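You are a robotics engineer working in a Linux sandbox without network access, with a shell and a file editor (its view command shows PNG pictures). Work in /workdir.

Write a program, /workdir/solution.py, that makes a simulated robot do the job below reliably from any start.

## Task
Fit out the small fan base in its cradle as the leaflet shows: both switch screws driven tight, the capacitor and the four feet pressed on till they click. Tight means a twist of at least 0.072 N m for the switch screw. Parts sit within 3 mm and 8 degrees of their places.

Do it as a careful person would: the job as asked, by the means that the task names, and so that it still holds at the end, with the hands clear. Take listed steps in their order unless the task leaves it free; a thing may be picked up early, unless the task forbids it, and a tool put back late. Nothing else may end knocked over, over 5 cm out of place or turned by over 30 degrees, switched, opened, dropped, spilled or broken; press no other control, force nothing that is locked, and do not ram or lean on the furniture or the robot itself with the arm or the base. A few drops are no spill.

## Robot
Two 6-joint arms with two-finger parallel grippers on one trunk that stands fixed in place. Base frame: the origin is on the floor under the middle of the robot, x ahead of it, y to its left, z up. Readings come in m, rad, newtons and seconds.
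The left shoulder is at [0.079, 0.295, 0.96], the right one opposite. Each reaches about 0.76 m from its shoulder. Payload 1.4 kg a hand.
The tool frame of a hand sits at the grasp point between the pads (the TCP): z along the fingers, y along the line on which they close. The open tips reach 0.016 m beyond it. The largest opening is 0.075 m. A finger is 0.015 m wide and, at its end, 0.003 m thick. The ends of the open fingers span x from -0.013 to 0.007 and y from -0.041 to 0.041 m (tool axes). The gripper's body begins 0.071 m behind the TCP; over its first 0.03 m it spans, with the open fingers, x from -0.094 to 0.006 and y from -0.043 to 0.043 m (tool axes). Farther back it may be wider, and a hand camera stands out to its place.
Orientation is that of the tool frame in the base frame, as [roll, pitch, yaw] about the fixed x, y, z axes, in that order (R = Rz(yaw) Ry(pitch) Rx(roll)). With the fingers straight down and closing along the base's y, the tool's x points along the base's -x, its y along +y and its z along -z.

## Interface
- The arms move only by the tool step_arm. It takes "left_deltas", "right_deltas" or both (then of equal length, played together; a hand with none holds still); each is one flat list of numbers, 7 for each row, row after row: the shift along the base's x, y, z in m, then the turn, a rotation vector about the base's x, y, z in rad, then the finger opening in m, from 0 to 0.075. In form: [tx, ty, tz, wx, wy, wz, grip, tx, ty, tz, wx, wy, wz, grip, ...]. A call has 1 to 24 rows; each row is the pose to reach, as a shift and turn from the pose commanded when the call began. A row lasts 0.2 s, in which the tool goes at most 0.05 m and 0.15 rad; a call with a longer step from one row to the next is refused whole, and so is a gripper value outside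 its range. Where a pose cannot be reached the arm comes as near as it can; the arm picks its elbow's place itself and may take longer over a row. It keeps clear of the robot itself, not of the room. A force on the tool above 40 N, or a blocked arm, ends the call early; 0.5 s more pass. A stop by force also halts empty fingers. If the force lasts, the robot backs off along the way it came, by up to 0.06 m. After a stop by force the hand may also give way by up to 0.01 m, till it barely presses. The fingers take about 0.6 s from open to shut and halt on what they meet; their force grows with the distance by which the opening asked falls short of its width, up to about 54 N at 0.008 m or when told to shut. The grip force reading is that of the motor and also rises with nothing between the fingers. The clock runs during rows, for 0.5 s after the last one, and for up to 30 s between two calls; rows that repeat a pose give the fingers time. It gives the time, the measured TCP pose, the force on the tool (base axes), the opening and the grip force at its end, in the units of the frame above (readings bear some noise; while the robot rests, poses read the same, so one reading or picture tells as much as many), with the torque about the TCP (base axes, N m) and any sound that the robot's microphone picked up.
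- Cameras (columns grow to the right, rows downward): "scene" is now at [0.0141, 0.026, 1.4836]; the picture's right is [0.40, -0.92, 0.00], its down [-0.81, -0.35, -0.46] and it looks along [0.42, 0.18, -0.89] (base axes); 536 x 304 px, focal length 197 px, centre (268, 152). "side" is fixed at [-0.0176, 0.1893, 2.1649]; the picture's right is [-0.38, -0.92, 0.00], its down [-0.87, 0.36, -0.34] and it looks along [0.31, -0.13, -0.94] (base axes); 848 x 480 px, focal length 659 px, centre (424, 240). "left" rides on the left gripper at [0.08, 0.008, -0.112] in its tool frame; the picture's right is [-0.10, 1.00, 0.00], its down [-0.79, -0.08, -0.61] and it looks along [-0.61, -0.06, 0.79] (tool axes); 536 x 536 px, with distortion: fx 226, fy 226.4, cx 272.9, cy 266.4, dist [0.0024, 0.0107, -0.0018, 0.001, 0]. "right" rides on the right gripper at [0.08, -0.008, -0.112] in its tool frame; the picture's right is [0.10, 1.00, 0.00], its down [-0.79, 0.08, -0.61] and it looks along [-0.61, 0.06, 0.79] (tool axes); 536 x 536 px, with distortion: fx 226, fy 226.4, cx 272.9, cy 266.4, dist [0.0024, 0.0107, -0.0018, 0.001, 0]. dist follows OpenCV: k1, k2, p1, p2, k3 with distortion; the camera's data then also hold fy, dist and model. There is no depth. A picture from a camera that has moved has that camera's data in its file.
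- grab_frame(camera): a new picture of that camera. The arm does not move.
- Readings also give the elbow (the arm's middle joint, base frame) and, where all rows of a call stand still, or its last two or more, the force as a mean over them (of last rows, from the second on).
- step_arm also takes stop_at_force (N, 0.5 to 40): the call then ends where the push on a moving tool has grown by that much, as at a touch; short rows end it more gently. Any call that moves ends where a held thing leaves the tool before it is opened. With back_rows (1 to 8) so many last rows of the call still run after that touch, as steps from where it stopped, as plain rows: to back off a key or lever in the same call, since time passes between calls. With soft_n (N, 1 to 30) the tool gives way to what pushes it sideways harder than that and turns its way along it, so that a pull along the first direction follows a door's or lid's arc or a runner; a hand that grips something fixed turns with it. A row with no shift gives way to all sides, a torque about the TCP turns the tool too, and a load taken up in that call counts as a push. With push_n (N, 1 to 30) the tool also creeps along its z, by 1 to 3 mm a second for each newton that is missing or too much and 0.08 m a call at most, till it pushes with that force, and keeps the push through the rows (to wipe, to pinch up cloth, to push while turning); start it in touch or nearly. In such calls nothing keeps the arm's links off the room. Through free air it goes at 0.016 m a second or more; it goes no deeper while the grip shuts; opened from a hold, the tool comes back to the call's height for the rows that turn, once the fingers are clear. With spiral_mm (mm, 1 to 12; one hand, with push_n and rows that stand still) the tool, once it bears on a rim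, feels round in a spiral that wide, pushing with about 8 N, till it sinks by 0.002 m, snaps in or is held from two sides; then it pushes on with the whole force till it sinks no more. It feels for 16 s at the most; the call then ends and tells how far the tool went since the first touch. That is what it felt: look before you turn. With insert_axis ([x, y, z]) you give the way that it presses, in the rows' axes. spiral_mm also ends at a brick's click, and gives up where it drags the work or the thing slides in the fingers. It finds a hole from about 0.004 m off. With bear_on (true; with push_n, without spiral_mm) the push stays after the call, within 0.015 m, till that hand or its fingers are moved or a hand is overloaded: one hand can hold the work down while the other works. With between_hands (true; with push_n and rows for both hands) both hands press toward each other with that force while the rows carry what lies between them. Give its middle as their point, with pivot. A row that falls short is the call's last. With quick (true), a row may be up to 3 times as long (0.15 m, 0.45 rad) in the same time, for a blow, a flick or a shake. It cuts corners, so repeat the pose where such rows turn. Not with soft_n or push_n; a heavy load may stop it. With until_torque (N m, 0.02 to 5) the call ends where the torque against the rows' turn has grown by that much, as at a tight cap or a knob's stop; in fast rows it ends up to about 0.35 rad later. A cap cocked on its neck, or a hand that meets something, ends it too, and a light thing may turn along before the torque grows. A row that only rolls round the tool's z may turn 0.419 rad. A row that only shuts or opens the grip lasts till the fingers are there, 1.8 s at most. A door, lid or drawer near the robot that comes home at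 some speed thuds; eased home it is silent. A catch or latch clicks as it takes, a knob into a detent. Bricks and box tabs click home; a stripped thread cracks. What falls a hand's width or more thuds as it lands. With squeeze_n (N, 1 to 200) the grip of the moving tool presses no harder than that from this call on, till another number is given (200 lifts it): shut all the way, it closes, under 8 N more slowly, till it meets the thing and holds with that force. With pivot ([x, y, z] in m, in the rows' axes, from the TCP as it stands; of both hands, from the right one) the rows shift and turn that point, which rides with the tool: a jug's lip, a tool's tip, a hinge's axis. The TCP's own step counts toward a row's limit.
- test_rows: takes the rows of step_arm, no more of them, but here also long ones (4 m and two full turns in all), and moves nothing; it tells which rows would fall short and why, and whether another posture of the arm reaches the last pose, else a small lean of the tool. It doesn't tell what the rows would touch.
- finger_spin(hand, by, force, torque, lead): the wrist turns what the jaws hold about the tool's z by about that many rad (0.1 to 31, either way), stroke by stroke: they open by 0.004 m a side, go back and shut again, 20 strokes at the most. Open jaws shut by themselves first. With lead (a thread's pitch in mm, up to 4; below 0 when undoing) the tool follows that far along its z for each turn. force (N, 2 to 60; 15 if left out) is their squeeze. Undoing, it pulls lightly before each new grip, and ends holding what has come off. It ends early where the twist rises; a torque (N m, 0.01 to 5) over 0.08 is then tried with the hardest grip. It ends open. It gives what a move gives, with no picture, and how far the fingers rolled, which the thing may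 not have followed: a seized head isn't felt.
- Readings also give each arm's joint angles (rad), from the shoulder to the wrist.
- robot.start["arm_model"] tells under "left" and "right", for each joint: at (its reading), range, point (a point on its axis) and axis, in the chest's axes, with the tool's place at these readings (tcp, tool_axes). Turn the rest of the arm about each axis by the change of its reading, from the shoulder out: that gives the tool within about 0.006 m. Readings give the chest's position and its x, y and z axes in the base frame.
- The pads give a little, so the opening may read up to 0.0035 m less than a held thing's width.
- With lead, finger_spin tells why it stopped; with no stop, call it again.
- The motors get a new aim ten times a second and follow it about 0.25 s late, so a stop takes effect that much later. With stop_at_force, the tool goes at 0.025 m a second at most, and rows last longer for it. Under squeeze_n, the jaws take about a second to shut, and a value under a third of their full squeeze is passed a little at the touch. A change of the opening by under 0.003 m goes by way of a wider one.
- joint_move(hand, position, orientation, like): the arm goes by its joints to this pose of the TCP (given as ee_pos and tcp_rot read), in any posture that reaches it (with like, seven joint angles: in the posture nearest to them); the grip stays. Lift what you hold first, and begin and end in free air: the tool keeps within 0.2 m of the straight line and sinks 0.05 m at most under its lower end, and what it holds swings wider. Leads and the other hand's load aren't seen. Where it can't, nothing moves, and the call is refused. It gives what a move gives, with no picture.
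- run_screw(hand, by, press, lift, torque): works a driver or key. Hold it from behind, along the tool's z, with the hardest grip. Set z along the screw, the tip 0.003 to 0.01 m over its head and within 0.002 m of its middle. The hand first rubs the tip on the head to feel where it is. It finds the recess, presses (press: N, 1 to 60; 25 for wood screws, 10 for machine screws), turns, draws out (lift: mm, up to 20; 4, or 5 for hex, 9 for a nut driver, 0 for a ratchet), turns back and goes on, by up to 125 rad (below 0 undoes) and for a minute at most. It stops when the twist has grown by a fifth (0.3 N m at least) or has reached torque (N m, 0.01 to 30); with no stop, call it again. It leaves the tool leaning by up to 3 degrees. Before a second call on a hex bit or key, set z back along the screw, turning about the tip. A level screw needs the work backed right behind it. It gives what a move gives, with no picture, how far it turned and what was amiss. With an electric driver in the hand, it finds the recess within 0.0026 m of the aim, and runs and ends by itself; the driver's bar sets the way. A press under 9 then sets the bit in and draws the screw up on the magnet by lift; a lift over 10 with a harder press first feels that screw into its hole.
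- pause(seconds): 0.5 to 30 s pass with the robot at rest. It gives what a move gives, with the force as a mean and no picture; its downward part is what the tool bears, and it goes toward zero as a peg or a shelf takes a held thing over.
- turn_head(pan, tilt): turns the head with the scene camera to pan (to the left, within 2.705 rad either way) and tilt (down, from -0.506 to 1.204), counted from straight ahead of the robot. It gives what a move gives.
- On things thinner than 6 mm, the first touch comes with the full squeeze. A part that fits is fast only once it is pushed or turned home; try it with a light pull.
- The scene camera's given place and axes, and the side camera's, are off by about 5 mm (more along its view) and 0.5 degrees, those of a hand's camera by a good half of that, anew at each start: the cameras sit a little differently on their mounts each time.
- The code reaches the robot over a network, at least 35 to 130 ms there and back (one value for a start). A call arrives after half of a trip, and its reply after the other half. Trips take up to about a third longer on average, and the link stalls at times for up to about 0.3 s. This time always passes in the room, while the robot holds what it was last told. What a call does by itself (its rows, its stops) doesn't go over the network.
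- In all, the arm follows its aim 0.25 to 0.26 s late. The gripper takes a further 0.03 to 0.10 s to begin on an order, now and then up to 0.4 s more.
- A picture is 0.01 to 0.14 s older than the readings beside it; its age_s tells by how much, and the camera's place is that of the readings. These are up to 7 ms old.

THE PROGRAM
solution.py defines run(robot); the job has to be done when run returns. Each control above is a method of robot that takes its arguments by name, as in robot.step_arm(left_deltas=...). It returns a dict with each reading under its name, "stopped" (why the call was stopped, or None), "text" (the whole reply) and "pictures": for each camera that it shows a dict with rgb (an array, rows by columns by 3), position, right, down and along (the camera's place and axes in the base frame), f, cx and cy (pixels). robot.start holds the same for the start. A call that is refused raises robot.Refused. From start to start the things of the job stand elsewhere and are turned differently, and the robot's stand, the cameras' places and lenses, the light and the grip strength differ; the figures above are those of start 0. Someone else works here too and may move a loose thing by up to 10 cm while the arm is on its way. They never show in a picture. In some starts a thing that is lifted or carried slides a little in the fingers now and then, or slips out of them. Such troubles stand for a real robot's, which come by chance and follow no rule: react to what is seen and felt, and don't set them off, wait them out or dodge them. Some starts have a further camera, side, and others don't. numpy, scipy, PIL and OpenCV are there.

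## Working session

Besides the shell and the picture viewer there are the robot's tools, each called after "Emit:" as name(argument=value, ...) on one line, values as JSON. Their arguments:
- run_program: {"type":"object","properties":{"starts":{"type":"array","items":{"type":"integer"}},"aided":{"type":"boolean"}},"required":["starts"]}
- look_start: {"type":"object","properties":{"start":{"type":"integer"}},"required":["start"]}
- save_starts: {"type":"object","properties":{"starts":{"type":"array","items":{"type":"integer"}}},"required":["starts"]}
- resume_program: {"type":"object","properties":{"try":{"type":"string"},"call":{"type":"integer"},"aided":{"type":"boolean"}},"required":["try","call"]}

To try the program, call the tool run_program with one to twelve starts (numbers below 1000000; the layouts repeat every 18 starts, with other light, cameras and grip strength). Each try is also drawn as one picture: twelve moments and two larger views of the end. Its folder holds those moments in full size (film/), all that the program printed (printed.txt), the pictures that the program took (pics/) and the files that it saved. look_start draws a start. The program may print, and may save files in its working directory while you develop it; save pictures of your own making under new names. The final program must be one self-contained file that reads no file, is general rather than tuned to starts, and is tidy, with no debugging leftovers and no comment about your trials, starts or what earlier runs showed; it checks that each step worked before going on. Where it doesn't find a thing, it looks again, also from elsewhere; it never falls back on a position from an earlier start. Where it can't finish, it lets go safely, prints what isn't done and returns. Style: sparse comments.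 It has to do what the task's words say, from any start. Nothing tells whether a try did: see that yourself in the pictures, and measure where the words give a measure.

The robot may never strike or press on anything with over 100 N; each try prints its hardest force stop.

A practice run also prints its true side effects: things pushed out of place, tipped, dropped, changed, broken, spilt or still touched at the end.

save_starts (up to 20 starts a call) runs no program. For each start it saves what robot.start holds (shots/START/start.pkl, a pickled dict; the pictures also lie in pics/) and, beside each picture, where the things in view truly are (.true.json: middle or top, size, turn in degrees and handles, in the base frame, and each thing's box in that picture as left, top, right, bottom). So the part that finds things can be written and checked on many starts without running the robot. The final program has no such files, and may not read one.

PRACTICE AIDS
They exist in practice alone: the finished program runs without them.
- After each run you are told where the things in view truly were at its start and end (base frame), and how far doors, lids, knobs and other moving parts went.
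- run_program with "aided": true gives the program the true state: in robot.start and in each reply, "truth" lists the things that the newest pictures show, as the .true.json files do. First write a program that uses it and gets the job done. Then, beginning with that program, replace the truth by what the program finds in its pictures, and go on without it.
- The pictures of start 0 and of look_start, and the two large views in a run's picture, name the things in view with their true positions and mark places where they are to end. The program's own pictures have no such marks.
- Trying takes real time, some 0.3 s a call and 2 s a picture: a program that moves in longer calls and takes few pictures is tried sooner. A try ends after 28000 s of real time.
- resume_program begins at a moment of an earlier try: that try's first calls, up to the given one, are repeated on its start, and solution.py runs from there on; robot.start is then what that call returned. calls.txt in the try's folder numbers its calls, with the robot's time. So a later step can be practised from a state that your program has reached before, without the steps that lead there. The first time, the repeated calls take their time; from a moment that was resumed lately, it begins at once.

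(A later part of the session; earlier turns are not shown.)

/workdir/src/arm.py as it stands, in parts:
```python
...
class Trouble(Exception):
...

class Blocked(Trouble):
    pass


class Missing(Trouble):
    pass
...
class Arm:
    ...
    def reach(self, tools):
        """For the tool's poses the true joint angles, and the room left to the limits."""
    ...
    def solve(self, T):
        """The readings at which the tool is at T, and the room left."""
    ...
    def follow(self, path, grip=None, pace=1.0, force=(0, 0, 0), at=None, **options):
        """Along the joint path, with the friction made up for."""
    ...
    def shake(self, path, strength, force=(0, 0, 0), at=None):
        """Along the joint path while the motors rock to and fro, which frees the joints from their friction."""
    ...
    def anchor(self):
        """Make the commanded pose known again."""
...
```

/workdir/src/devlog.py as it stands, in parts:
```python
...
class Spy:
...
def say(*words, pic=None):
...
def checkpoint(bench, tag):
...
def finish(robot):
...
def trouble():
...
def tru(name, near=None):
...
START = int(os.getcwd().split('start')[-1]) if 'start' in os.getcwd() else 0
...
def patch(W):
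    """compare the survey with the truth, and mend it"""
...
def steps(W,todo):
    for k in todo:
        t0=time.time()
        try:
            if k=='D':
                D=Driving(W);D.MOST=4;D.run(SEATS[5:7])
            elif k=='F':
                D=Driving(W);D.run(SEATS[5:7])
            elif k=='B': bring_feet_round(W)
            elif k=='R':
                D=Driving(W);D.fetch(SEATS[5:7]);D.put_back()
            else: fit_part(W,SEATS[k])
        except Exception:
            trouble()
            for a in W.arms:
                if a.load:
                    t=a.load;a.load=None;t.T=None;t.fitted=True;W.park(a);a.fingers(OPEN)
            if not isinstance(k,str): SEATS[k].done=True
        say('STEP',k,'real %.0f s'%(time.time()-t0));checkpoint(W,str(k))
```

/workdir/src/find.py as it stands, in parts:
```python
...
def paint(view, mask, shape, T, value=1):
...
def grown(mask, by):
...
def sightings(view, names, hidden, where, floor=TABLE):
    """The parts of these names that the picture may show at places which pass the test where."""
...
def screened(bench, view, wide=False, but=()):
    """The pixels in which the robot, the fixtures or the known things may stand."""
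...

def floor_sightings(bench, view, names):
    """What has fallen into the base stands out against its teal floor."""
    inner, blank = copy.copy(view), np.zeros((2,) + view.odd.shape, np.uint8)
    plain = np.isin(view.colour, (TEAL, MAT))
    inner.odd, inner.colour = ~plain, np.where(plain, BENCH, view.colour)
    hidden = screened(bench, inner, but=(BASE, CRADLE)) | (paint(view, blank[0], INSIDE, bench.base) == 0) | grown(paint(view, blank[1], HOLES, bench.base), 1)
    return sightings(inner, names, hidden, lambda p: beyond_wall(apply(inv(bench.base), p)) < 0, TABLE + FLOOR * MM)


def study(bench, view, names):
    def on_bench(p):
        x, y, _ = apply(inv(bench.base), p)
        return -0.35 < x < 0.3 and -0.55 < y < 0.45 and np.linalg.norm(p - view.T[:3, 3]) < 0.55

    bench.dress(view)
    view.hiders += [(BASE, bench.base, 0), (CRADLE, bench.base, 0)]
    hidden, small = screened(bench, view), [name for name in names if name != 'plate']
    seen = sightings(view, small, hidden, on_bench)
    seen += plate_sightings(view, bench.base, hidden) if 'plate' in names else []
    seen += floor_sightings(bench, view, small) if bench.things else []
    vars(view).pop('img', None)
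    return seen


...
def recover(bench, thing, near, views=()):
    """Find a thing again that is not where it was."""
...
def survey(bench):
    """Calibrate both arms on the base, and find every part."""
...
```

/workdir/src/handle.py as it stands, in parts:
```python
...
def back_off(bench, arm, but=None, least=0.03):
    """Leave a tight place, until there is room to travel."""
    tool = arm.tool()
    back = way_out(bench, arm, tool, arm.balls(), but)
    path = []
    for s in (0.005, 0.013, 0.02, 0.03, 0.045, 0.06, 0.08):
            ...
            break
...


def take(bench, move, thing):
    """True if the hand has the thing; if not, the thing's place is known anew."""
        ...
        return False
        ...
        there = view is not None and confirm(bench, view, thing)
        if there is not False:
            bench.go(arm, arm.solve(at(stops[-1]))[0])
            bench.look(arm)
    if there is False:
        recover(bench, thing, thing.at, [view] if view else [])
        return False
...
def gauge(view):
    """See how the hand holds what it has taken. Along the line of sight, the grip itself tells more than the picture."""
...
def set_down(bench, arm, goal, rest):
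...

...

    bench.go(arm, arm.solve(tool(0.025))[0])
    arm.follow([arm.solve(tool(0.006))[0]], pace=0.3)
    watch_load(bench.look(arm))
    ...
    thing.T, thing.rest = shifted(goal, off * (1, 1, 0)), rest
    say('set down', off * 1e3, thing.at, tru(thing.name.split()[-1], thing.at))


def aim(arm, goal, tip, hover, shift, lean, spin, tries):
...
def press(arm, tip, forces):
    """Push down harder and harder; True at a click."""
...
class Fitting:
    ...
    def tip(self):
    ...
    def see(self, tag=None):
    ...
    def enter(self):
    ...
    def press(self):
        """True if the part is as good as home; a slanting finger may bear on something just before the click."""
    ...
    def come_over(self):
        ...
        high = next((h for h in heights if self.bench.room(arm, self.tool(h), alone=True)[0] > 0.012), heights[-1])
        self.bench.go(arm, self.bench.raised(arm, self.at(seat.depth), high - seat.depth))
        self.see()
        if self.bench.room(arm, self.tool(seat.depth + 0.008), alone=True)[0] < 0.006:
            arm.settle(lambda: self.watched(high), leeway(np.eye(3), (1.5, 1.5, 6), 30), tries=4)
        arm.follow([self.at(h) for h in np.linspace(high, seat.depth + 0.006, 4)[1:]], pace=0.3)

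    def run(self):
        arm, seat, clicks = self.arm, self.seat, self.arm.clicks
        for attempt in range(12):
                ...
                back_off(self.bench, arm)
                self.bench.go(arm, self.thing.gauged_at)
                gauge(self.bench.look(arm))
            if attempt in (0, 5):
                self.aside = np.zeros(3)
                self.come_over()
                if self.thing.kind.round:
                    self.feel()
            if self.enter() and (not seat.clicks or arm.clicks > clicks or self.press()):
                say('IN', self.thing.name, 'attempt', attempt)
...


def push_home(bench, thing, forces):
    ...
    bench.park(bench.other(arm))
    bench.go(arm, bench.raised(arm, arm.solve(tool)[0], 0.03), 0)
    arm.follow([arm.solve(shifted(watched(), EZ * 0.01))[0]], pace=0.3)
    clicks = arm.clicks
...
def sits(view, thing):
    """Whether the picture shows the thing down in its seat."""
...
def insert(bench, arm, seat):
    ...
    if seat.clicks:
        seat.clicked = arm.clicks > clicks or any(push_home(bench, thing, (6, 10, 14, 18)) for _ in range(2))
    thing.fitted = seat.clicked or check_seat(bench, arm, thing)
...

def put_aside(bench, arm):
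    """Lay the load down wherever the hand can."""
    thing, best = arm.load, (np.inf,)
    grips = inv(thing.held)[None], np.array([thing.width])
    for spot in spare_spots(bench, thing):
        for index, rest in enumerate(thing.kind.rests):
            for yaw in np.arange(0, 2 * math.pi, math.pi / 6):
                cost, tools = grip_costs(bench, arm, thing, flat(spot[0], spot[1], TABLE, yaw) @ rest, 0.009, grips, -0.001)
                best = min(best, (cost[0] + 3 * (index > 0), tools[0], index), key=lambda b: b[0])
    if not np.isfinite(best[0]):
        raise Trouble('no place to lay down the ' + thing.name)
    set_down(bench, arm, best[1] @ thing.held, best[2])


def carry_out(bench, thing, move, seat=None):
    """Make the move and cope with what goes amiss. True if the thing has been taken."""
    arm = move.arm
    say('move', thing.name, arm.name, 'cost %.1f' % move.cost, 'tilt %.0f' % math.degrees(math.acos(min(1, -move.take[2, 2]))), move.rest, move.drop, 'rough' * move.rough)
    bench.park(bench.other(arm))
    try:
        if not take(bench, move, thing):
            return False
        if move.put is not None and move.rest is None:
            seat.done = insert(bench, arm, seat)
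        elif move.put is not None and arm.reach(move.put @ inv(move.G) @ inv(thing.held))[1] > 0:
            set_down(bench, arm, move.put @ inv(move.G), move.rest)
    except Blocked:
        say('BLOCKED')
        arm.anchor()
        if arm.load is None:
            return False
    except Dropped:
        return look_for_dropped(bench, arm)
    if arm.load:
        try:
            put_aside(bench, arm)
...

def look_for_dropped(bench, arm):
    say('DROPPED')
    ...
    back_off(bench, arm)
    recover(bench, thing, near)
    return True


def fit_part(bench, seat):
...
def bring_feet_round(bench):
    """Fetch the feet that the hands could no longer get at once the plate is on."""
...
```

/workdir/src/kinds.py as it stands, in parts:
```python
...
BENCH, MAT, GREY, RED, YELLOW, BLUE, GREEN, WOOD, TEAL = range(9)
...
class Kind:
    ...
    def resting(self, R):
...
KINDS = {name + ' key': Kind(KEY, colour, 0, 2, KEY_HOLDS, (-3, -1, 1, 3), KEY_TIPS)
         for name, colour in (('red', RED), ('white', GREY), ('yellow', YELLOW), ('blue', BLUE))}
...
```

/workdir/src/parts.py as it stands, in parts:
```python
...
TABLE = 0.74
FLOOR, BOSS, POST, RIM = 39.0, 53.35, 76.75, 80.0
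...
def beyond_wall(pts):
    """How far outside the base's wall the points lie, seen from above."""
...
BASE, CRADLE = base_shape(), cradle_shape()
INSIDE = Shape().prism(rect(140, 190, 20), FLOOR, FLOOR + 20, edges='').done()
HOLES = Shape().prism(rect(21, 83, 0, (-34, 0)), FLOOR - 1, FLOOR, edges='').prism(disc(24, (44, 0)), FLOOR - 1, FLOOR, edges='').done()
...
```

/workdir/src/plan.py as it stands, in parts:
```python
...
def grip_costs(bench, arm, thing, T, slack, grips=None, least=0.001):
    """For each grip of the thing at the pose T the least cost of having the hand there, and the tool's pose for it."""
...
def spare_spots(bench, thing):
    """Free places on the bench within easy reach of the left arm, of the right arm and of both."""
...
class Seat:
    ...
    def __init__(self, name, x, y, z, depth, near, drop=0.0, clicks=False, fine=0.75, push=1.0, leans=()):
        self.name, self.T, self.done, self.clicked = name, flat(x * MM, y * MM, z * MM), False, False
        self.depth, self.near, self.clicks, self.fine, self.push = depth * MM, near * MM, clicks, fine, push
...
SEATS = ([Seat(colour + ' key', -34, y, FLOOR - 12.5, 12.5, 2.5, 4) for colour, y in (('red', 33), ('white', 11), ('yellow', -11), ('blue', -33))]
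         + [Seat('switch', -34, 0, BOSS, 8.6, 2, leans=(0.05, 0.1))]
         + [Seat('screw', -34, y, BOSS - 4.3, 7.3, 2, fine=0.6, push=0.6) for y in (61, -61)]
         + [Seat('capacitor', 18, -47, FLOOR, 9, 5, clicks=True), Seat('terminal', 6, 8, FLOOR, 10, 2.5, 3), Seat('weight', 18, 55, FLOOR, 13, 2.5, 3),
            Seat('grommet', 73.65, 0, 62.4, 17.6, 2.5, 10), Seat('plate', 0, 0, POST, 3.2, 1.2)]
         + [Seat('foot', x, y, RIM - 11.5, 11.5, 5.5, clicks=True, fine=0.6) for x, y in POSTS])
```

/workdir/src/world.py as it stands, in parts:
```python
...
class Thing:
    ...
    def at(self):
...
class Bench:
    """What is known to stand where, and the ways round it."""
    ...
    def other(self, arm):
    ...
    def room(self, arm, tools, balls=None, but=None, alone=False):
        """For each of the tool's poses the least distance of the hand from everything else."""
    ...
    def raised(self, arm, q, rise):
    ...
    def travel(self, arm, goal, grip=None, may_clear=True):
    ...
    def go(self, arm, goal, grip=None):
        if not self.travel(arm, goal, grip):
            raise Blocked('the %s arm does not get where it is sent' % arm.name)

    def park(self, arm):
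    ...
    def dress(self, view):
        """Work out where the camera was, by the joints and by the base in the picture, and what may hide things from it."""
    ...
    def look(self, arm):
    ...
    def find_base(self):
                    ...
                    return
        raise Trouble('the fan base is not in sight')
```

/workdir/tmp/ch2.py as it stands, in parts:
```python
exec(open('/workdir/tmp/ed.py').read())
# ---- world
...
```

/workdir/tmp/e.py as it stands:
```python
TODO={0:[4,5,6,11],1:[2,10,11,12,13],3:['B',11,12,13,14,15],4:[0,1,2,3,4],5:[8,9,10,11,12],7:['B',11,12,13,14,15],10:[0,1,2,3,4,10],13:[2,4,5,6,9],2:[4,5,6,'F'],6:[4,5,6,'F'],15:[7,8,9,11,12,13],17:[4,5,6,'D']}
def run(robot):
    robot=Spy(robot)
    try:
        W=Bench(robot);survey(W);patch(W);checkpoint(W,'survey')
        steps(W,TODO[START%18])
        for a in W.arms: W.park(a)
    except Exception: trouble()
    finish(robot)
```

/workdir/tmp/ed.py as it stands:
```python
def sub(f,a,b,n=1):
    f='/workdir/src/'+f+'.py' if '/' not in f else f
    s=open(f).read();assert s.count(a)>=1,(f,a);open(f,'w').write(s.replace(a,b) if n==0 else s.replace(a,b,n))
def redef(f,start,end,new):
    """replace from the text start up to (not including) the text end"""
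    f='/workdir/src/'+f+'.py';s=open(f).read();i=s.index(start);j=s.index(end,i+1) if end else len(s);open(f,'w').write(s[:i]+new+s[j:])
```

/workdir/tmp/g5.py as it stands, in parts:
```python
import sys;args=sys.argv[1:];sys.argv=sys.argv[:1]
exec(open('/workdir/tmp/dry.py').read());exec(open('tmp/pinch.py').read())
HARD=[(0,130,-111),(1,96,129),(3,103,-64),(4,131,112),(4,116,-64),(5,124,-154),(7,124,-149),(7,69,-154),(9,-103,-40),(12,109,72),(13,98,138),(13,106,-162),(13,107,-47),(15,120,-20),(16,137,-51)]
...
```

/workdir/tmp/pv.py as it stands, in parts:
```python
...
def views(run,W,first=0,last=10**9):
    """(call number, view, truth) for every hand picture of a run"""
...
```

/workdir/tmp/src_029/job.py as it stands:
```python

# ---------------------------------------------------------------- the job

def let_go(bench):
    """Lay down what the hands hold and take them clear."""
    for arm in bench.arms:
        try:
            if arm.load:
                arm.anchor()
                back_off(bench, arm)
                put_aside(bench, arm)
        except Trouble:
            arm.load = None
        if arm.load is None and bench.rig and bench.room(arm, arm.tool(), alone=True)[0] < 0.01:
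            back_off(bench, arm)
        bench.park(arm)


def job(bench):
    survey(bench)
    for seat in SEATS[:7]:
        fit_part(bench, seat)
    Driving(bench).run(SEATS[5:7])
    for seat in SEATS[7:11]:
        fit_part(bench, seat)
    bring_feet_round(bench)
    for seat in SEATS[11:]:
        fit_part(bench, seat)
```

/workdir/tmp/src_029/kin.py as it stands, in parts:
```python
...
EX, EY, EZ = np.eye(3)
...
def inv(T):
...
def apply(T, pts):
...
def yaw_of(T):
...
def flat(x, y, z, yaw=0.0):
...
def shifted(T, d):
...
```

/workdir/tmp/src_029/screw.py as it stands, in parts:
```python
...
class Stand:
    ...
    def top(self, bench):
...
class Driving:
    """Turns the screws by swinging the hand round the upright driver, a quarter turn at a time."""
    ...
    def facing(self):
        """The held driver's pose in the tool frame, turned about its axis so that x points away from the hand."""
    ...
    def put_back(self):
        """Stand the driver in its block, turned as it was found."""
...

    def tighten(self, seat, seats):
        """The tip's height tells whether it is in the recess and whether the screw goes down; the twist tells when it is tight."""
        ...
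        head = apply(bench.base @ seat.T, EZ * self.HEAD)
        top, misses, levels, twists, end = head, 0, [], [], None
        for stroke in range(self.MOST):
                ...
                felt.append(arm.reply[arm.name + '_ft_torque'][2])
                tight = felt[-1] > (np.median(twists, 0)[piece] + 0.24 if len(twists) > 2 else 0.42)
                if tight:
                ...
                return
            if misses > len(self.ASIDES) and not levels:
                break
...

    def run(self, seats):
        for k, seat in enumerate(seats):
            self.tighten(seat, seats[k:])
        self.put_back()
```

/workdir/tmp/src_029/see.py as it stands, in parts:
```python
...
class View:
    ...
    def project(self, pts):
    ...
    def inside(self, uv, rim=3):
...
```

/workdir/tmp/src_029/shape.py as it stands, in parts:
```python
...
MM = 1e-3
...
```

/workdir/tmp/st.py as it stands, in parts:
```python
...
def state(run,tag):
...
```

```bash
cd /workdir && cat > tmp/ch3.py <<'EOF'
exec(open('/workdir/tmp/ed.py').read())
sub('plan',"self.done, self.clicked =","self.done, self.fast =")
sub('handle',"seat.clicked","seat.fast",0)
sub('handle',"if self.enter() and (not seat.clicks or arm.clicks > clicks or self.press()):","entered = self.enter()\n            if (arm.clicks > clicks or entered and self.press()) if seat.clicks else entered:")
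sub('handle',"""    bench.go(arm, bench.raised(arm, arm.solve(tool)[0], 0.03), 0)
""","""    if not bench.travel(arm, bench.raised(arm, arm.solve(tool)[0], 0.03), 0):
        return False
""")
redef('handle',"def put_aside(","def look_for_dropped(",'''def put_aside(bench, arm):
    """Lay the load down wherever the hand can, at need tilted as it is held. True if it is known how it lies then."""
    thing, options = arm.load, []
    grips = inv(thing.held)[None], np.array([thing.width])
    rests = list(enumerate(thing.kind.rests + [thing.kind.resting((arm.tool() @ thing.held)[:3, :3])]))[thing.name == 'driver':]
    for spot in spare_spots(bench, thing):
        for (index, rest), yaw in itertools.product(rests, np.arange(0, 2 * math.pi, math.pi / 6)):
            cost, tools = grip_costs(bench, arm, thing, flat(spot[0], spot[1], TABLE, yaw) @ rest, 0.009, grips, -0.001)
            options.append((cost[0] + 3 * (index > 0) + 12 * (index == rests[-1][0]), tools[0], index))
    for cost, tool, index in sorted(options, key=lambda o: o[0])[:12:3]:
        if np.isfinite(cost) and set_down(bench, arm, tool @ thing.held, index):
            return index < rests[-1][0]
    raise Trouble('there is no place to lay down the ' + thing.name)


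def carry_out(bench, thing, move, seat=None):
    """Make the move and cope with what goes amiss. True if the thing has been taken."""
    arm = move.arm
    say('move', thing.name, arm.name, 'cost %.1f' % move.cost, 'tilt %.0f' % math.degrees(math.acos(min(1, -move.take[2, 2]))), move.rest, move.drop, 'rough' * move.rough)
    bench.park(bench.other(arm))
    try:
        if not take(bench, move, thing):
            return False
        if move.put is not None and move.rest is None:
            seat.done = insert(bench, arm, seat)
        elif move.put is not None and arm.reach(move.put @ inv(move.G) @ inv(thing.held))[1] > 0:
            set_down(bench, arm, move.put @ inv(move.G), move.rest)
        if arm.load and (not put_aside(bench, arm) or move.rough):
            recover(bench, thing, thing.at)
    except Dropped:
        look_for_dropped(bench, arm)
    return True


''')
sub('handle',"""    recover(bench, thing, near)
    return True
""","""    recover(bench, thing, near)
""")
sub('handle',"""    bench.go(arm, arm.solve(tool(0.025))[0])
""","""    if not bench.travel(arm, arm.solve(tool(0.025))[0]):
        return False
""")
sub('handle',"""thing.at, tru(thing.name.split()[-1], thing.at))
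""","""thing.at, tru(thing.name.split()[-1], thing.at))
    return True
""")
sub('handle',"""        if there is not False:
            bench.go(arm, arm.solve(at(stops[-1]))[0])
            bench.look(arm)
""","""        if there is not False:
            if not bench.travel(arm, arm.solve(at(stops[-1]))[0]):
                return False
            bench.look(arm)
""")
sub('handle',"""        self.bench.go(arm, self.bench.raised(arm, self.at(seat.depth), high - seat.depth))
""","""        if not self.bench.travel(arm, self.bench.raised(arm, self.at(seat.depth), high - seat.depth)):
            return False
""")
sub('handle',"""seat.depth + 0.006, 4)[1:]], pace=0.3)

    def run""","""seat.depth + 0.006, 4)[1:]], pace=0.3)
        return True

    def run""")
sub('handle',"""                self.bench.go(arm, self.thing.gauged_at)
                gauge(self.bench.look(arm))
""","""                if self.bench.travel(arm, self.thing.gauged_at):
                    gauge(self.bench.look(arm))
""")
sub('handle',"""                self.come_over()
""","""                if not self.come_over():
                    return False
""")
sub('arm',"class Blocked(Trouble):\n    pass\n\n\n","")
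sub('world',"raise Blocked(","raise Trouble(")
# driver
redef('screw',"            tool = arm.tool()\n            arm.follow([arm.solve(shifted(tool, EZ * z))[0] for z in (0.002, sunk","            if misses > len",'''            tights = tights + 1 if tight and engaged else 0
            self.draw_out(top[2], 0.2 * tight)
            if tights > (0 if top[2] < head[2] - 0.003 else 2):
                say('TIGHT', stroke, 'down %.1f' % ((head - top)[2] * 1e3))
                seat.fast = True
                return
''')
sub('screw',"top, misses, levels, twists, end = head, 0, [], [], None","top, misses, tights, levels, twists, end = head, 0, 0, [], [], None")
sub('screw',"np.median(twists, 0)[piece] + 0.24 if len(twists) > 2 else 0.42","np.median(twists, 0)[piece] + 0.21 if len(twists) > 2 else 0.4")
sub('screw',"    def tighten(self",'''    def draw_out(self, top, back):
        """A bit that is still wound up in a tight screw would lift the base with it, so it is turned back first."""
        arm = self.arm
        for _ in range(4):
            if back:
                arm.shake([arm.q, arm.solve(self.tool(self.tip(), yaw_of(arm.tool() @ self.facing()) + back))[0]], [0.8] * 4)
            low, tool, deep = arm.q, arm.tool(), top - self.tip()[2]
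            arm.follow([arm.solve(shifted(tool, EZ * z))[0] for z in (0.002, deep + 0.008)], pace=0.5)
            if back:
                self.see()
                say(' drawn', (self.tip()[2] - top) * 1e3, (arm.tool() - tool)[:3, 3] * 1e3, arm.fix[:3, 3] * 1e3, tru('fan base'))
            if not back or self.tip()[2] > top:
                return
            arm.follow([low], pace=0.3)
            self.see()
            back = 0.06

    def tighten(self''')
redef('screw',"    def run(self, seats):",None,'''    def run(self, seats):
        try:
            for k, seat in enumerate(seats):
                self.tighten(seat, seats[k:])
        except Dropped:
            self.arm.load = self.arm = None
            raise
        finally:
            if self.arm:
                self.put_back()
''')
open('/workdir/src/job.py','w').write('''

# ---------------------------------------------------------------- the job

def job(bench):
    survey(bench)
    for seat in SEATS[:7]:
        fit_part(bench, seat)
    Driving(bench).run(SEATS[5:7])
    for seat in SEATS[7:11]:
        fit_part(bench, seat)
    bring_feet_round(bench)
    for seat in SEATS[11:]:
        fit_part(bench, seat)


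def let_go(bench, arm):
    """Lay down what the hand holds and take it clear."""
    arm.anchor()
    if bench.rig and bench.room(arm, arm.tool(), alone=True)[0] < 0.01:
        back_off(bench, arm)
    if arm.load:
        put_aside(bench, arm)
    bench.park(arm)


def run(robot):
    bench = Bench(robot)
    for step in [job] + [functools.partial(let_go, arm=arm) for arm in bench.arms]:
        try:
            step(bench)
        except Exception as trouble:
            print('Stopped:', trouble)
            globals()['trouble']()
    left = ['fit the ' + seat.name for seat in SEATS if not seat.done]
    left += ['tighten a screw' for seat in SEATS if seat.name == 'screw' and not seat.fast]
    left += ['make the %s click' % seat.name for seat in SEATS if seat.clicks and seat.done and not seat.fast]
    print('Not done: ' + ', '.join(left) if left else 'All parts are fitted.')
''')
EOF
python tmp/ch3.py; cat build.sh; grep -n "Blocked" src/*.py; cat tmp/o2.py | head -40; cat tmp/dryall.sh
```

```text
#!/bin/bash
cd /workdir; cat src/{kin,shape,see,parts,hand,kinds,arm,world}.py $(ls src/{find,plan,handle,screw,job}.py 2>/dev/null) "$@" > solution.py; python -c "import ast;ast.parse(open('solution.py').read())"
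exec(open('/workdir/tmp/pv.py').read())
SHORT={'ballast weight':'weight','cord grommet':'grommet','piano switch':'switch','push-in foot':'foot','run capacitor':'capacitor','switch screw':'screw','terminal block':'terminal','vented base plate':'plate','yellow cross screwdriver':'driver'}
for run in sys.argv[1:]:
    t0=time.time()
    W=state(run,'survey');W.things=[];n1=pickle.load(open(f'runs/{run}/state_survey.pkl','rb'))['n'];W.clutter=None
    for a in W.arms: a.tint,a.tint_doubt=np.array([0.12,-0.23]),0.4
    V=[];TR=[]
    for n,v,tr in views(run,W,0,n1):
        V.append(v)
        for t in tr or []:
            if 'centre' in t and not any(o['name']==t['name'] and np.linalg.norm(np.subtract(o['centre'],t['centre']))<0.004 for o in TR): TR.append(t)
    want={name:NUMBER.get(name,1) for name in KINDS}
    seen=[s for v in V for s in study(W,v,list(want))]
    F=agree(seen,want)
    print(run,len(V),'views %.0f s'%(time.time()-t0),'missing',[n for n in want if sum(s.name==n for s in F)<want[n]])
    b=[t for t in TR if t['name']=='small fan base'];M=W.base@inv(flat(b[0]['centre'][0],b[0]['centre'][1],TABLE,yaw_of(W.base)+wrap(math.radians(b[0]['yaw']+90)-yaw_of(W.base),math.pi))) if b else np.eye(4)
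    for s in F:
        c=[(np.linalg.norm((apply(M,t['centre'])-s.at)[:2]),t) for t in TR if SHORT.get(t['name'],t['name'].replace('piano ',''))==s.name]
        d,t=min(c,key=lambda x:x[0]) if c else (9,None)
        if t is not None and (d>0.006 or s.name=='plate' or s.merit<5): print('   ',s.name,s.rest,'merit %.1f'%s.merit,'d %.1f'%(d*1e3),'dz %.1f'%((s.at[2]-t['centre'][2])*1e3),'tilt %.1f/%s'%(np.degrees(np.arccos(s.T[2,2])),t['tilt']),'yaw %.1f'%np.degrees(wrap(yaw_of(s.T)-math.radians(t['yaw']+90)-yaw_of(M),math.pi)))
    print('    plates',[(round(float(s.score),2),np.round(s.at*1e3).astype(int).tolist()) for s in seen if s.name=='plate'])
#!/bin/bash
cd /workdir; export OMP_NUM_THREADS=1 OPENBLAS_NUM_THREADS=1
printf "%s\n" "$@" | xargs -P2 -I{} sh -c "python tmp/dry.py {} \"[0,1,2,3,4,5,6,'D',7,8,9,10,'B',11,12,13,14,15]\" > tmp/dry{}.txt 2>&1"
for k in "$@"; do echo "== $k moves $(grep -c ' move ' tmp/dry$k.txt)"; grep -E "move.*(cost ([6-9]|[1-9][0-9])|rough)|EXC|Error|BLOCK|badly|longer|not arr" tmp/dry$k.txt | cut -d' ' -f3- | cut -c1-110 | head -12; done
```

```bash
cd /workdir && sed -i "/globals()\['trouble'\]/d" src/job.py && ./build.sh src/devlog.py tmp/e.py && python tmp/names.py; grep -H "check screw share 0.[345]" runs/02[7-9]*/log.txt | cut -c1-120; cat tmp/pv.py tmp/st.py; ls runs/027_start*/ | head -30
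```

```text
undefined {'STATE'}
runs/027_start27/log.txt:145 200s check screw share 0.51 n 37 base 0.92 [-0.1 -0.1 -2.1  4.2 -6.1 -0. ] TRUE [-4, -6, -1
runs/027_start32/log.txt:175 251s check screw share 0.44 n 36 base 0.97 [  0.3   0.3   3.6 -17.4  19.3   0. ] TRUE [15, 
runs/027_start32/log.txt:409 484s check screw share 0.33 n 36 base 0.96 [ 0.2  0.1  2.9 -4.1 11.1  0. ] TRUE [48, -26, -
exec(open('/workdir/tmp/st.py').read())
import json
def views(run,W,first=0,last=10**9):
    """(call number, view, truth) for every hand picture of a run"""
    L=log(run);files=sorted(glob.glob(f'/workdir/runs/{run}/pics/*.png'),key=lambda f:int(f.split('/')[-1].split('_')[0]))
    G=[(i,c) for i,c in enumerate(L['calls']) if c[0]=='grab_frame'];files=files[len(files)-len(G):]
    n0=len(open(glob.glob(f'/workdir/runs/{run}/calls.txt')[0]).read().strip().split('\n'))-len(L['calls'])
    class Cam:
        def grab_frame(s,camera): return {'pictures':{camera:s.d}}
    W.robot=Cam()
    for f,(i,c) in zip(files,G):
        cam=c[1]['camera']
        if cam not in HANDS or not first<=n0+i+1<=last: continue
        r=next((L['calls'][k][2] for k in range(i,-1,-1) if cam+'_joint angles' in L['calls'][k][2]),L['start'])
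        W.robot.d=dict(c[2]['pictures'][cam],rgb=cv2.imread(f)[...,::-1].copy())
        for a in W.arms: a.note(r);a.play=np.zeros(6);a.fix=np.eye(4)
        yield n0+i+1,W.look(W.arms[HANDS.index(cam)]),c[2].get('truth')
class Quiet:
    n=0;t=0;truth=None;log=sys.stdout
SPY=Quiet()
import sys,glob,os
__name__='x'
for f in 'kin shape see parts hand kinds arm world find plan handle screw job devlog'.split():
    if os.path.exists(f'/workdir/src/{f}.py'): exec(open(f'/workdir/src/{f}.py').read())
def state(run,tag):
    return thaw(None,pickle.load(open(glob.glob(f'/workdir/runs/{run}/state_{tag}.pkl')[0],'rb')))
def log(run): return pickle.load(open(glob.glob(f'/workdir/runs/{run}/log.pkl')[0],'rb'))
runs/027_start0/:
calls.txt
dbg_0063_0.jpg
dbg_0065_0.jpg
dbg_0067_0.jpg
dbg_0069_0.jpg
dbg_0071_0.jpg
dbg_0073_0.jpg
dbg_0075_0.jpg
dbg_0077_0.jpg
dbg_0079_0.jpg
dbg_0081_0.jpg
dbg_0083_0.jpg
dbg_0105_0.jpg
dbg_0107_0.jpg
dbg_0109_0.jpg
dbg_0111_0.jpg
dbg_0113_0.jpg
dbg_0117_0.jpg
dbg_0136_0.jpg
dbg_0138_0.jpg
dbg_0140_0.jpg
dbg_0142_0.jpg
dbg_0144_0.jpg
dbg_0146_0.jpg
dbg_0148_0.jpg
dbg_0150_0.jpg
dbg_0152_0.jpg
dbg_0156_0.jpg
dbg_0158_0.jpg
```

```bash
cd /workdir && grep -E "check|STEP|move|CHECKP" runs/027_start27/log.txt runs/027_start32/log.txt | cut -c1-130; cat > tmp/f1.py <<'EOF'
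exec(open('/workdir/tmp/pv.py').read())
for run,tag,a,b in (('027_start27','5',145,330),('027_start32','5',175,260),('027_start32','6',409,600)):
    W=state(run,tag);W.things=[t for t in W.things if t.name!='screw' or not t.fitted]
    if tag=='5':
        for t in W.things:
            if t.T is None: print('none',t.name)
    k=0
    for n,v,tr in views(run,W,a,b):
        k+=1
        if k%3!=1: continue
        S=study(W,v,['screw'])
        T=[apply(inv(W.base),t['centre'])*1e3 for t in tr or [] if t['name']=='switch screw']
        print(run,n,'true',[np.round(x).tolist() for x in T],'seen',[(np.round(apply(inv(W.base),s.at)*1e3).tolist(),s.rest,round(s.score,2)) for s in S if s.score>0.1])
        if k>16: break
EOF
python tmp/f1.py
```

```text
runs/027_start27/log.txt:61 112s CHECKPOINT survey
runs/027_start27/log.txt:61 112s move switch left cost 0.3 tilt [12. 12.] None 0.0
runs/027_start27/log.txt:74 129s gauge share 0.93 was 0.86 n 185 moved 1.0 base 0.96 [  0.1  -0.3   0.2 -27.6  -3.9 -12.6]
runs/027_start27/log.txt:76 132s gauge share 0.98 was 0.97 n 184 moved 0.2 base 0.97 [  0.   -0.2  -0.1 -10.5   1.1  -2. ]
runs/027_start27/log.txt:96 149s check switch share 0.93 n 245 base 0.96 [ -0.3  -0.2  -0.2 -11.3 -27.    1.6] TRUE [10, 0, 0] til
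runs/027_start27/log.txt:96 149s STEP 4 real 61 s
runs/027_start27/log.txt:96 149s CHECKPOINT 4
runs/027_start27/log.txt:96 149s move screw left cost 0.6 tilt [11.9 12. ] None 0.0
runs/027_start27/log.txt:101 160s move screw left cost 0.6 tilt [11.8 12. ] None 0.0
runs/027_start27/log.txt:117 175s gauge share 0.89 was 0.56 n 18 moved 3.3 base 0.00 [  1.   -0.2   2.9   9.1 -21.6   1.9]
runs/027_start27/log.txt:119 179s gauge share 0.81 was 0.50 n 31 moved 9.6 base 0.99 [ -1.1  -0.7   4.3  28.6 207.5   8.7]
runs/027_start27/log.txt:121 181s gauge share 0.72 was 0.40 n 36 moved 3.7 base 1.00 [ 0.2  0.1  2.5 -7.3 40.7  1.5]
runs/027_start27/log.txt:123 183s gauge share 0.60 was 0.19 n 42 moved 4.3 base 1.00 [ -0.3   0.4   2.6 -26.   55.9   2.4]
runs/027_start27/log.txt:125 184s gauge share 0.48 was 0.21 n 33 moved 4.7 base 0.99 [ -0.5  -0.1  -2.8   4.9 -46.9  -0.6]
runs/027_start27/log.txt:127 186s gauge share 0.60 was 0.16 n 42 moved 3.9 base 0.99 [  0.1   0.5   2.9 -34.6  18.    1.4]
runs/027_start27/log.txt:129 187s gauge share 0.54 was 0.24 n 48 moved 3.8 base 0.98 [  0.1   0.2   2.1 -17.5  44.3  -0.2]
runs/027_start27/log.txt:131 188s gauge share 0.56 was 0.34 n 39 moved 1.3 base 0.97 [ 0.1  0.2  1.1 -8.6  5.   0.6]
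runs/027_start27/log.txt:135 191s gauge share 0.51 was 0.24 n 43 moved 2.6 base 0.97 [-0.2 -0.2  0.1 23.  42.7 -4.5]
runs/027_start27/log.txt:137 192s gauge share 0.45 was 0.18 n 42 moved 3.0 base 0.97 [  0.4   0.1   2.1 -11.7  19.8   1.2]
runs/027_start27/log.txt:145 200s check screw share 0.51 n 37 base 0.92 [-0.1 -0.1 -2.1  4.2 -6.1 -0. ] TRUE [-4, -6, -15] tilt 78
runs/027_start27/log.txt:145 200s STEP 5 real 83 s
runs/027_start27/log.txt:145 200s CHECKPOINT 5
runs/027_start27/log.txt:145 200s move screw left cost 0.6 tilt [12. 12.] None 0.0
runs/027_start27/log.txt:155 211s gauge share 0.94 was 0.94 n 18 moved 0.6 base 0.93 [  0.3  -0.1   0.5   7.3 -36.7   1.7]
runs/027_start32/log.txt:61 124s CHECKPOINT survey
runs/027_start32/log.txt:61 124s move switch left cost 0.3 tilt [12.2 12. ] None 0.0
runs/027_start32/log.txt:73 145s gauge share 0.90 was 0.90 n 185 moved 0.3 base 0.93 [-0.  -0.   0.2  1.   0.6  1.5]
runs/027_start32/log.txt:75 148s gauge share 0.97 was 0.97 n 185 moved 0.3 base 0.97 [ 0.1  0.  -0.3 -5.5  0.9 -1.6]
runs/027_start32/log.txt:99 169s check switch share 0.94 n 226 base 0.99 [  0.1   0.3  -0.1 -13.8  -8.8  -5.6] TRUE [13, -2, 0] ti
runs/027_start32/log.txt:99 169s STEP 4 real 73 s
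runs/027_start32/log.txt:99 169s CHECKPOINT 4
runs/027_start32/log.txt:99 169s move screw left cost 0.6 tilt [12. 12.] None 0.0
runs/027_start32/log.txt:115 188s gauge share 0.90 was 0.21 n 20 moved 1.6 base 0.00 [  0.8  -0.2   1.6   7.9 -45.3   1.7]
runs/027_start32/log.txt:117 194s gauge share 0.47 was 0.30 n 19 moved 3.7 base 1.00 [  0.   -0.   -1.7   1.3 -66.1  -0.3]
runs/027_start32/log.txt:121 197s gauge share 0.85 was 0.47 n 26 moved 3.6 base 0.99 [ -1.2  -0.2   1.3  -0.8 119.7   1. ]
runs/027_start32/log.txt:171 246s gauge share 0.83 was 0.42 n 12 moved 3.4 base 1.00 [ 0.1  0.1  3.2 -0.3 23.   0.1]
runs/027_start32/log.txt:175 251s check screw share 0.44 n 36 base 0.97 [  0.3   0.3   3.6 -17.4  19.3   0. ] TRUE [15, -1, 3] til
runs/027_start32/log.txt:175 251s STEP 5 real 189 s
runs/027_start32/log.txt:175 251s CHECKPOINT 5
runs/027_start32/log.txt:175 251s move screw left cost 0.6 tilt [12. 12.] None 0.0
runs/027_start32/log.txt:203 285s move screw left cost 0.6 tilt [11.9 12. ] None 0.0
runs/027_start32/log.txt:215 298s gauge share 0.94 was 0.47 n 18 moved 1.9 base 0.00 [   1.6    0.2    2.6   -0.1 -111.7   -0. ]
runs/027_start32/log.txt:217 301s gauge share 0.89 was 0.44 n 18 moved 1.0 base 0.97 [-1.1  0.1 -1.  -2.1 54.5 -0.7]
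runs/027_start32/log.txt:409 484s check screw share 0.33 n 36 base 0.96 [ 0.2  0.1  2.9 -4.1 11.1  0. ] TRUE [48, -26, -15] tilt 7
runs/027_start32/log.txt:409 484s STEP 6 real 603 s
runs/027_start32/log.txt:409 484s CHECKPOINT 6
runs/027_start32/log.txt:593 663s STEP D real 289 s
runs/027_start32/log.txt:593 663s CHECKPOINT D
027_start27 145 true [[-41.0, 60.0, 42.0]] seen []
027_start27 152 true [[-41.0, 60.0, 42.0], [141.0, -22.0, 8.0]] seen []
027_start32 175 true [[-19.0, 60.0, 60.0], [-177.0, -92.0, 8.0]] seen []
027_start32 183 true [[-19.0, 60.0, 60.0], [-177.0, -92.0, 8.0]] seen []
027_start32 189 true [[-19.0, 60.0, 60.0], [-177.0, -92.0, 8.0]] seen []
027_start32 195 true [[-19.0, 60.0, 60.0], [-177.0, -92.0, 8.0]] seen []
027_start32 201 true [[-19.0, 60.0, 60.0], [-177.0, -92.0, 8.0]] seen []
027_start32 212 true [[-19.0, 60.0, 60.0], [-177.0, -92.0, 8.0]] seen []
027_start32 219 true [[-19.0, 60.0, 60.0], [-25.0, -62.0, 70.0]] seen []
027_start32 409 true [[-18.0, 61.0, 60.0], [14.0, -87.0, 42.0]] seen [([-32.0, 72.0, 43.0], 1, np.float64(0.22)), ([-30.0, 71.0, 47.0], 0, np.float64(0.23))]
027_start32 418 true [[-18.0, 61.0, 60.0], [14.0, -87.0, 42.0]] seen []
027_start32 424 true [[-18.0, 61.0, 60.0], [14.0, -87.0, 42.0]] seen []
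027_start32 431 true [[-18.0, 61.0, 60.0], [14.0, -87.0, 42.0]] seen []
027_start32 438 true [[-18.0, 61.0, 60.0], [14.0, -87.0, 42.0]] seen []
027_start32 444 true [[-18.0, 61.0, 60.0], [14.0, -87.0, 42.0]] seen []
027_start32 449 true [[-18.0, 61.0, 60.0], [14.0, -87.0, 42.0]] seen [([-41.0, 96.0, 47.0], 0, np.float64(0.12))]
```

```bash
cd /workdir && cat > tmp/f2.py <<'EOF'
exec(open('/workdir/tmp/pv.py').read())
run='027_start32';W=state(run,'6');W.things=[t for t in W.things if t.name!='screw' or not t.fitted]
out=[]
for n,v,tr in views(run,W,409,600):
    p=apply(W.base,(0.014,-0.087,0.042))
    W.dress(v);v.hiders+=[(BASE,W.base,0)]
    if v.hidden(p[None]+EZ*0.003)[0] or not v.inside(v.project(p),40)[0] or v.share<0.6: continue
    S=study(W,v,['screw'])
    print(n,round(np.linalg.norm(p-v.T[:3,3]),3),[(np.round(apply(inv(W.base),s.at)*1e3).tolist(),s.rest,round(s.score,2)) for s in S if s.score>0.1])
    x,y=v.project(p)[0].astype(int)
    if len(out)<6 and (not out or n>last+12):
        last=n
        inner=copy.copy(v);blank=np.zeros((2,)+v.odd.shape,np.uint8);plain=np.isin(v.colour,(TEAL,MAT));inner.odd=~plain
        hidden=screened(W,inner,but=(BASE,CRADLE))|(paint(v,blank[0],INSIDE,W.base)==0)|grown(paint(v,blank[1],HOLES,W.base),1)
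        pal=np.array([[200,180,150],[0,120,0],[128,128,128],[255,0,0],[255,255,0],[0,0,255],[0,255,0],[160,90,0],[0,160,160]],np.uint8)
        m=pal[v.colour];m[hidden]//=3
        out.append(np.vstack([cv2.resize(a[y-40:y+40,x-40:x+40],(240,240),interpolation=0) for a in (v.rgb,m)]))
cv2.imwrite('tmp/x.png',np.hstack(out)[...,::-1])
EOF
python tmp/f2.py | head -30
```

```text
409 0.209 [([-32.0, 72.0, 43.0], 1, np.float64(0.22)), ([-30.0, 71.0, 47.0], 0, np.float64(0.23))]
```

View /workdir/tmp/x.png

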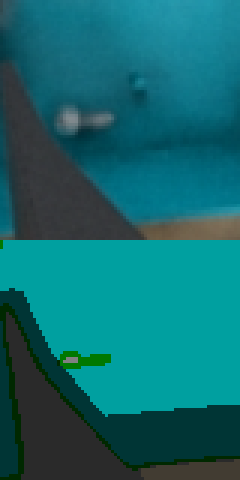

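```bash
cd /workdir && cat > tmp/ch4.py <<'EOF'
exec(open('/workdir/tmp/ed.py').read())
redef('find',"def floor_sightings(","def study(",'''def floor_sightings(bench, view, name):
    """What has fallen into the base stands out against its teal floor."""
    inner, blank = copy.copy(view), np.zeros((2,) + view.odd.shape, np.uint8)
    inner.odd, inner.shade = view.colour != TEAL, np.full(view.odd.shape, KINDS[name].shade)
    inner.colour = np.select([~inner.odd, (view.colour == MAT) & (KINDS[name].colour == GREY)], [BENCH, GREY], view.colour)
    hidden = screened(bench, inner, but=(BASE, CRADLE)) | grown(paint(view, blank[0], HOLES, bench.base), 1)
    hidden |= paint(view, blank[1], INSIDE, bench.base) == 0
    return sightings(inner, [name], hidden, lambda p: beyond_wall(apply(inv(bench.base), p)) < 0, TABLE + FLOOR * MM)


''')
sub('find',"    seen += floor_sightings(bench, view, small) if bench.things else []\n","    seen += floor_sightings(bench, view, small[0]) if bench.things and small else []\n")
EOF
python tmp/ch4.py; python tmp/f2.py; python tmp/f1.py 2>&1 | grep -v "seen \[\]"
```

```text
Traceback (most recent call last):
  File "/workdir/tmp/f1.py", line 11, in <module>
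    S=study(W,v,['screw'])
  File "<string>", line 269, in study
  File "<string>", line 253, in floor_sightings
TypeError: Cannot cast array data from dtype('int64') to dtype('uint8') according to the rule 'same_kind'Traceback (most recent call last):
  File "/workdir/tmp/f2.py", line 8, in <module>
    S=study(W,v,['screw'])
  File "<string>", line 269, in study
  File "<string>", line 253, in floor_sightings
    np.copyto(result, choice, where=cond)
    ~~~~~~~~~^^^^^^^^^^^^^^^^^^^^^^^^^^^^
TypeError: Cannot cast array data from dtype('int64') to dtype('uint8') according to the rule 'same_kind'
```

```bash
cd /workdir && sed -i 's/\[BENCH, GREY\], view.colour)/[BENCH, GREY], view.colour.astype(int))/' src/find.py; python tmp/f2.py; python tmp/f1.py 2>&1 | grep -v "seen \[\]"
```

```text
409 0.209 [([3.0, -85.0, 43.0], 1, np.float64(0.27))]
027_start32 409 true [[-18.0, 61.0, 60.0], [14.0, -87.0, 42.0]] seen [([3.0, -85.0, 43.0], 1, np.float64(0.27))]
```

```bash
cd /workdir && cat tmp/dry.py | head -70; time tmp/dryall.sh 6 5 13 15
```

```text
# dry run on a true bench with a perfect kinematic robot and blind cameras
exec(open('/workdir/tmp/st.py').read())
import time
class Dry:
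    Refused=KeyError
    def __init__(s): s.n=0;s.t=0;s.truth=None;s.log=sys.stdout
def load(st):
    W=thaw(None,pickle.load(open(f'/workdir/tmp/tb{st}.pkl','rb')));W.learning=False
    for a in W.arms: a.fix=np.eye(4);a.clicks=0;a.play=np.zeros(6)
    for s in SEATS: s.done=False
    return W
SPY=Dry();cv2.imwrite=lambda *a:0
def note(a,q): a.q=np.array(q);a.sent=a.chain.fk(a.q);a.reply={'stopped':None,'text':'',a.name+'_ft_torque':[0,0,0]};SPY.n+=1
def follow(a,path,grip=None,**k): note(a,path[-1]);a.gap=a.gap if a.load else a.grip;return True
def settle(a,goal,w,offset=0,tries=0): note(a,a.solve(shifted(goal(),EZ*(np.ravel(offset*np.ones(6))[2]*0.002)))[0]);return 0
def dip(a,d,f=0,at=None): note(a,a.solve(shifted(a.tool(),-EZ*d*(not FEEL[0] or d>0.0035)))[0]);a.clicks+=f>10
FEEL=[0];_feel=Fitting.feel
def feel(s): FEEL[0]=1;_feel(s);FEEL[0]=0
Fitting.feel=feel
def shake(a,path,*k): note(a,path[-1])
def fingers(a,g): a.grip=g;a.gap=g if g else WIDTH[0]
WIDTH=[0.022];Arm.follow,Arm.settle,Arm.dip,Arm.shake,Arm.fingers=follow,settle,dip,shake,fingers
PIC=pickle.load(open('/workdir/runs/017_start50/log.pkl','rb'))['start']['pictures']
class Cam:
    def grab_frame(s,camera): return {'pictures':{camera:dict(PIC[camera],rgb=np.full((536,536,3),128,np.uint8))}}
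_take=take
def take(b,m,t): WIDTH[0]=m.width-0.0015;r=_take(b,m,t);WIDTH[0]=0.022;return r
_confirm=confirm
def confirm(b,v,t): return None if _confirm(b,v,t) is None else True
def recover(b,t,n): pass
_sight=Driving.sight
Driving.sight=lambda s,*a:(_sight(s,*a),True)[1]
if __name__=='x' and len(sys.argv)>2:
    W=load(int(sys.argv[1]));W.robot=Cam();checkpoint=lambda *a:0
    steps(W,eval(sys.argv[2]))
== 6 moves 30
EXC Traceback (most recent call last):
takes 3 positional arguments but 4 were given
EXC Traceback (most recent call last):
takes 3 positional arguments but 4 were given
EXC Traceback (most recent call last):
takes 3 positional arguments but 4 were given
EXC Traceback (most recent call last):
takes 3 positional arguments but 4 were given
EXC Traceback (most recent call last):
takes 3 positional arguments but 4 were given
EXC Traceback (most recent call last):
takes 3 positional arguments but 4 were given
== 5 moves 33
EXC Traceback (most recent call last):
takes 3 positional arguments but 4 were given
EXC Traceback (most recent call last):
takes 3 positional arguments but 4 were given
EXC Traceback (most recent call last):
takes 3 positional arguments but 4 were given
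move blue key left cost 7.5 tilt 36 None 0.0 
move blue key left cost 7.5 tilt 36 None 0.0 
EXC Traceback (most recent call last):
takes 3 positional arguments but 4 were given
EXC Traceback (most recent call last):
takes 3 positional arguments but 4 were given
== 13 moves 30
EXC Traceback (most recent call last):
takes 3 positional arguments but 4 were given
EXC Traceback (most recent call last):
takes 3 positional arguments but 4 were given
move yellow key left cost 2.8 tilt 43 None 0.0 rough
EXC Traceback (most recent call last):
takes 3 positional arguments but 4 were given
EXC Traceback (most recent call last):
takes 3 positional arguments but 4 were given
EXC Traceback (most recent call last):
takes 3 positional arguments but 4 were given
EXC the screw is out of reach
== 15 moves 28
EXC Traceback (most recent call last):
takes 3 positional arguments but 4 were given
EXC Traceback (most recent call last):
takes 3 positional arguments but 4 were given
EXC Traceback (most recent call last):
takes 3 positional arguments but 4 were given
EXC Traceback (most recent call last):
takes 3 positional arguments but 4 were given
EXC Traceback (most recent call last):
takes 3 positional arguments but 4 were given
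EXC Traceback (most recent call last):
takes 3 positional arguments but 4 were given
real	4m43.597s
user	8m58.397s
sys	0m6.832s
```

```bash
cd /workdir && python - <<'EOF'
exec(open('/workdir/tmp/ed.py').read())
sub('/workdir/tmp/dry.py',"def recover(b,t,n): pass","def recover(b,t,n,v=()): pass\n_gauge=gauge\ndef gauge(v): _gauge(v);return True\n_sits=sits\nBAD=[int(os.environ.get('BAD',0))]\ndef sits(v,t): _sits(v,t);BAD[0]-=1;return BAD[0]<0")
sub('/workdir/tmp/dry.py',"a.clicks+=f>10","a.clicks+=f>15")
EOF
export OMP_NUM_THREADS=1 OPENBLAS_NUM_THREADS=1; (time BAD=3 python tmp/dry.py 5 "[4,7,11,12,15]" | cut -c1-120 | grep -vE "gauge|aim|dip|confirm|feel|shaken" > tmp/a.txt) 2>&1 | grep real & python tmp/dry.py 7 "[4,'B',11,12,13,14,15]" | cut -c1-120 | grep -E "move|EXC|home|Err|STEP" > tmp/b.txt; wait; cat tmp/a.txt tmp/b.txt
```

```text
real	0m23.841s
0 0s move switch left cost 4.6 tilt 42 None 0.0005 
5 0s take switch left q2 1.46 slack 24 room 8 off 0.0 n 0 [ 0.01 -0.01 -0.01  0.04  0.04 -0.04] gap 25.8 of 27.3 share 0
11 0s IN switch attempt 0
13 0s check switch share 0.00 n 204 base 0.00 [0. 0. 0. 0. 0. 0.] 
14 0s check switch share 0.00 n 294 base 0.00 [0. 0. 0. 0. 0. 0.] 
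15 0s check switch share 0.00 n 297 base 0.00 [0. 0. 0. 0. 0. 0.] 
15 0s near seat switch share 0.00 n 563 [ -1.2   1.2   0.1 -80.7 -80.7   0. ]
15 0s STEP 4 real 6 s
15 0s move capacitor right cost 4.2 tilt 42 None 0.0 
20 0s take capacitor right q2 2.26 slack 24 room 12 off 0.0 n 0 [ 0.06 -0.02 -0.01  0.04  0.15 -0.05] gap 40.5 of 42.0 s
26 0s  push 6 0
27 0s  push 10 0
28 0s  push 14 0
28 0s  no click [-0.3   0.6   0.04] xyz [-0.15 -0.07 -0.1 ] base 0.00 
28 0s IN capacitor attempt 0
30 0s push home capacitor right cost 2.1 tilt 40
35 0s  push 6 0
36 0s  push 10 0
37 0s  push 14 0
38 0s  push 18 1
38 0s  pushed [-0.2 -0.1 -5.1] 1
39 0s STEP 7 real 3 s
39 0s move plate left cost 3.2 tilt 42 None 0.0 
44 0s take plate left q2 1.48 slack 24 room 12 off 0.0 n 0 [ 0.02 -0.01 -0.01  0.01  0.08 -0.02] gap 46.5 of 48.0 share 
49 0s IN plate attempt 0
51 0s check plate share 0.00 n 257 base 0.00 [0. 0. 0. 0. 0. 0.] 
51 0s STEP 11 real 2 s
51 0s move foot left cost 3.3 tilt 42 None 0.0 
55 0s take foot left q2 1.17 slack 24 room 12 off 0.0 n 0 [ 0.02 -0.01 -0.01  0.04  0.07 -0.04] gap 18.5 of 20.0 share 0
65 0s  push 6 0
66 0s  push 10 0
67 0s  push 14 0
67 0s  no click [0.05 0.52 0.04] xyz [-0.1  0.   2.4] base 0.00 
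67 0s IN foot attempt 0
69 0s push home foot left cost 1.9 tilt 50
74 0s  push 6 0
75 0s  push 10 0
76 0s  push 14 0
77 0s  push 18 1
77 0s  pushed [-0.1  0.  -5. ] 1
78 0s STEP 12 real 6 s
78 0s move foot right cost 0.9 tilt 30 None 0.0 
83 0s take foot right q2 1.50 slack 24 room 9 off 0.0 n 0 [-0.    0.05  0.02 -0.15  0.01 -0.09] gap 18.5 of 20.0 share 0
93 0s  push 6 0
94 0s  push 10 0
95 0s  push 14 0
95 0s  no click [-0.72 -0.1   0.01] xyz [-0.2 -0.   2.4] base 0.00 
95 0s IN foot attempt 0
97 0s push home foot right cost 0.6 tilt 30
102 0s  push 6 0
103 0s  push 10 0
104 0s  push 14 0
105 0s  push 18 1
105 0s  pushed [-0.2 -0.  -5.1] 1
106 0s STEP 15 real 5 s
0 0s move switch left cost 2.0 tilt 0 None 0.0005 
14 0s STEP 4 real 4 s
14 0s move foot right cost 3.6 tilt 61 None 0.0 rough
30 0s move foot right cost 2.5 tilt 36 None 0.0 rough
44 0s STEP B real 7 s
44 0s move plate left cost 2.2 tilt 30 None 0.0 
56 0s STEP 11 real 2 s
56 0s move foot left cost 2.6 tilt 36 None 0.0 
74 0s push home foot left cost 1.4 tilt 40
83 0s STEP 12 real 7 s
83 0s move foot right cost 7.5 tilt 36 1 0.0 
98 0s move foot left cost 2.3 tilt 11 None 0.0 
117 0s push home foot left cost 1.9 tilt 50
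126 0s STEP 13 real 15 s
126 0s move foot left cost 0.3 tilt 12 None 0.0 
144 0s push home foot left cost 0.1 tilt 10
153 0s STEP 14 real 6 s
153 0s move foot left cost 0.7 tilt 24 None 0.0 
171 0s push home foot left cost 0.4 tilt 30
180 0s STEP 15 real 4 s
```

```bash
cd /workdir && python - <<'EOF'
exec(open('/workdir/tmp/ed.py').read())
sub('devlog',"            elif k=='B':","            elif k=='G':\n                D=Driving(W);D.run(SEATS[5:6])\n            elif k=='B':")
EOF
cat > tmp/e.py <<'EOF'
TODO={0:[4,5,6,11,12],1:[10,11,12,13,14,15],3:['B',11,12,13,14,15],4:[0,1,2,3,4,5,6],5:[4,5,6,8,11,12,13],7:[4,'B',11,12,13,14,15],10:[4,5,6,11,12,13,14],12:[0,1,2,3,4,7,8,9,10],9:[2,4,5,6,'D'],2:[4,5,'G'],14:[4,5,'G'],16:[4,5,6,'D']}
CAP=1150
def run(robot):
    robot=Spy(robot)
    try:
        W=Bench(robot);survey(W);patch(W);checkpoint(W,'survey')
        steps(W,TODO[START%18])
        for a in W.arms: W.park(a)
    except Enough: say('CAP')
    except Exception: trouble()
    finish(robot)
EOF
./build.sh src/devlog.py tmp/e.py
```

```text
(no output)
```

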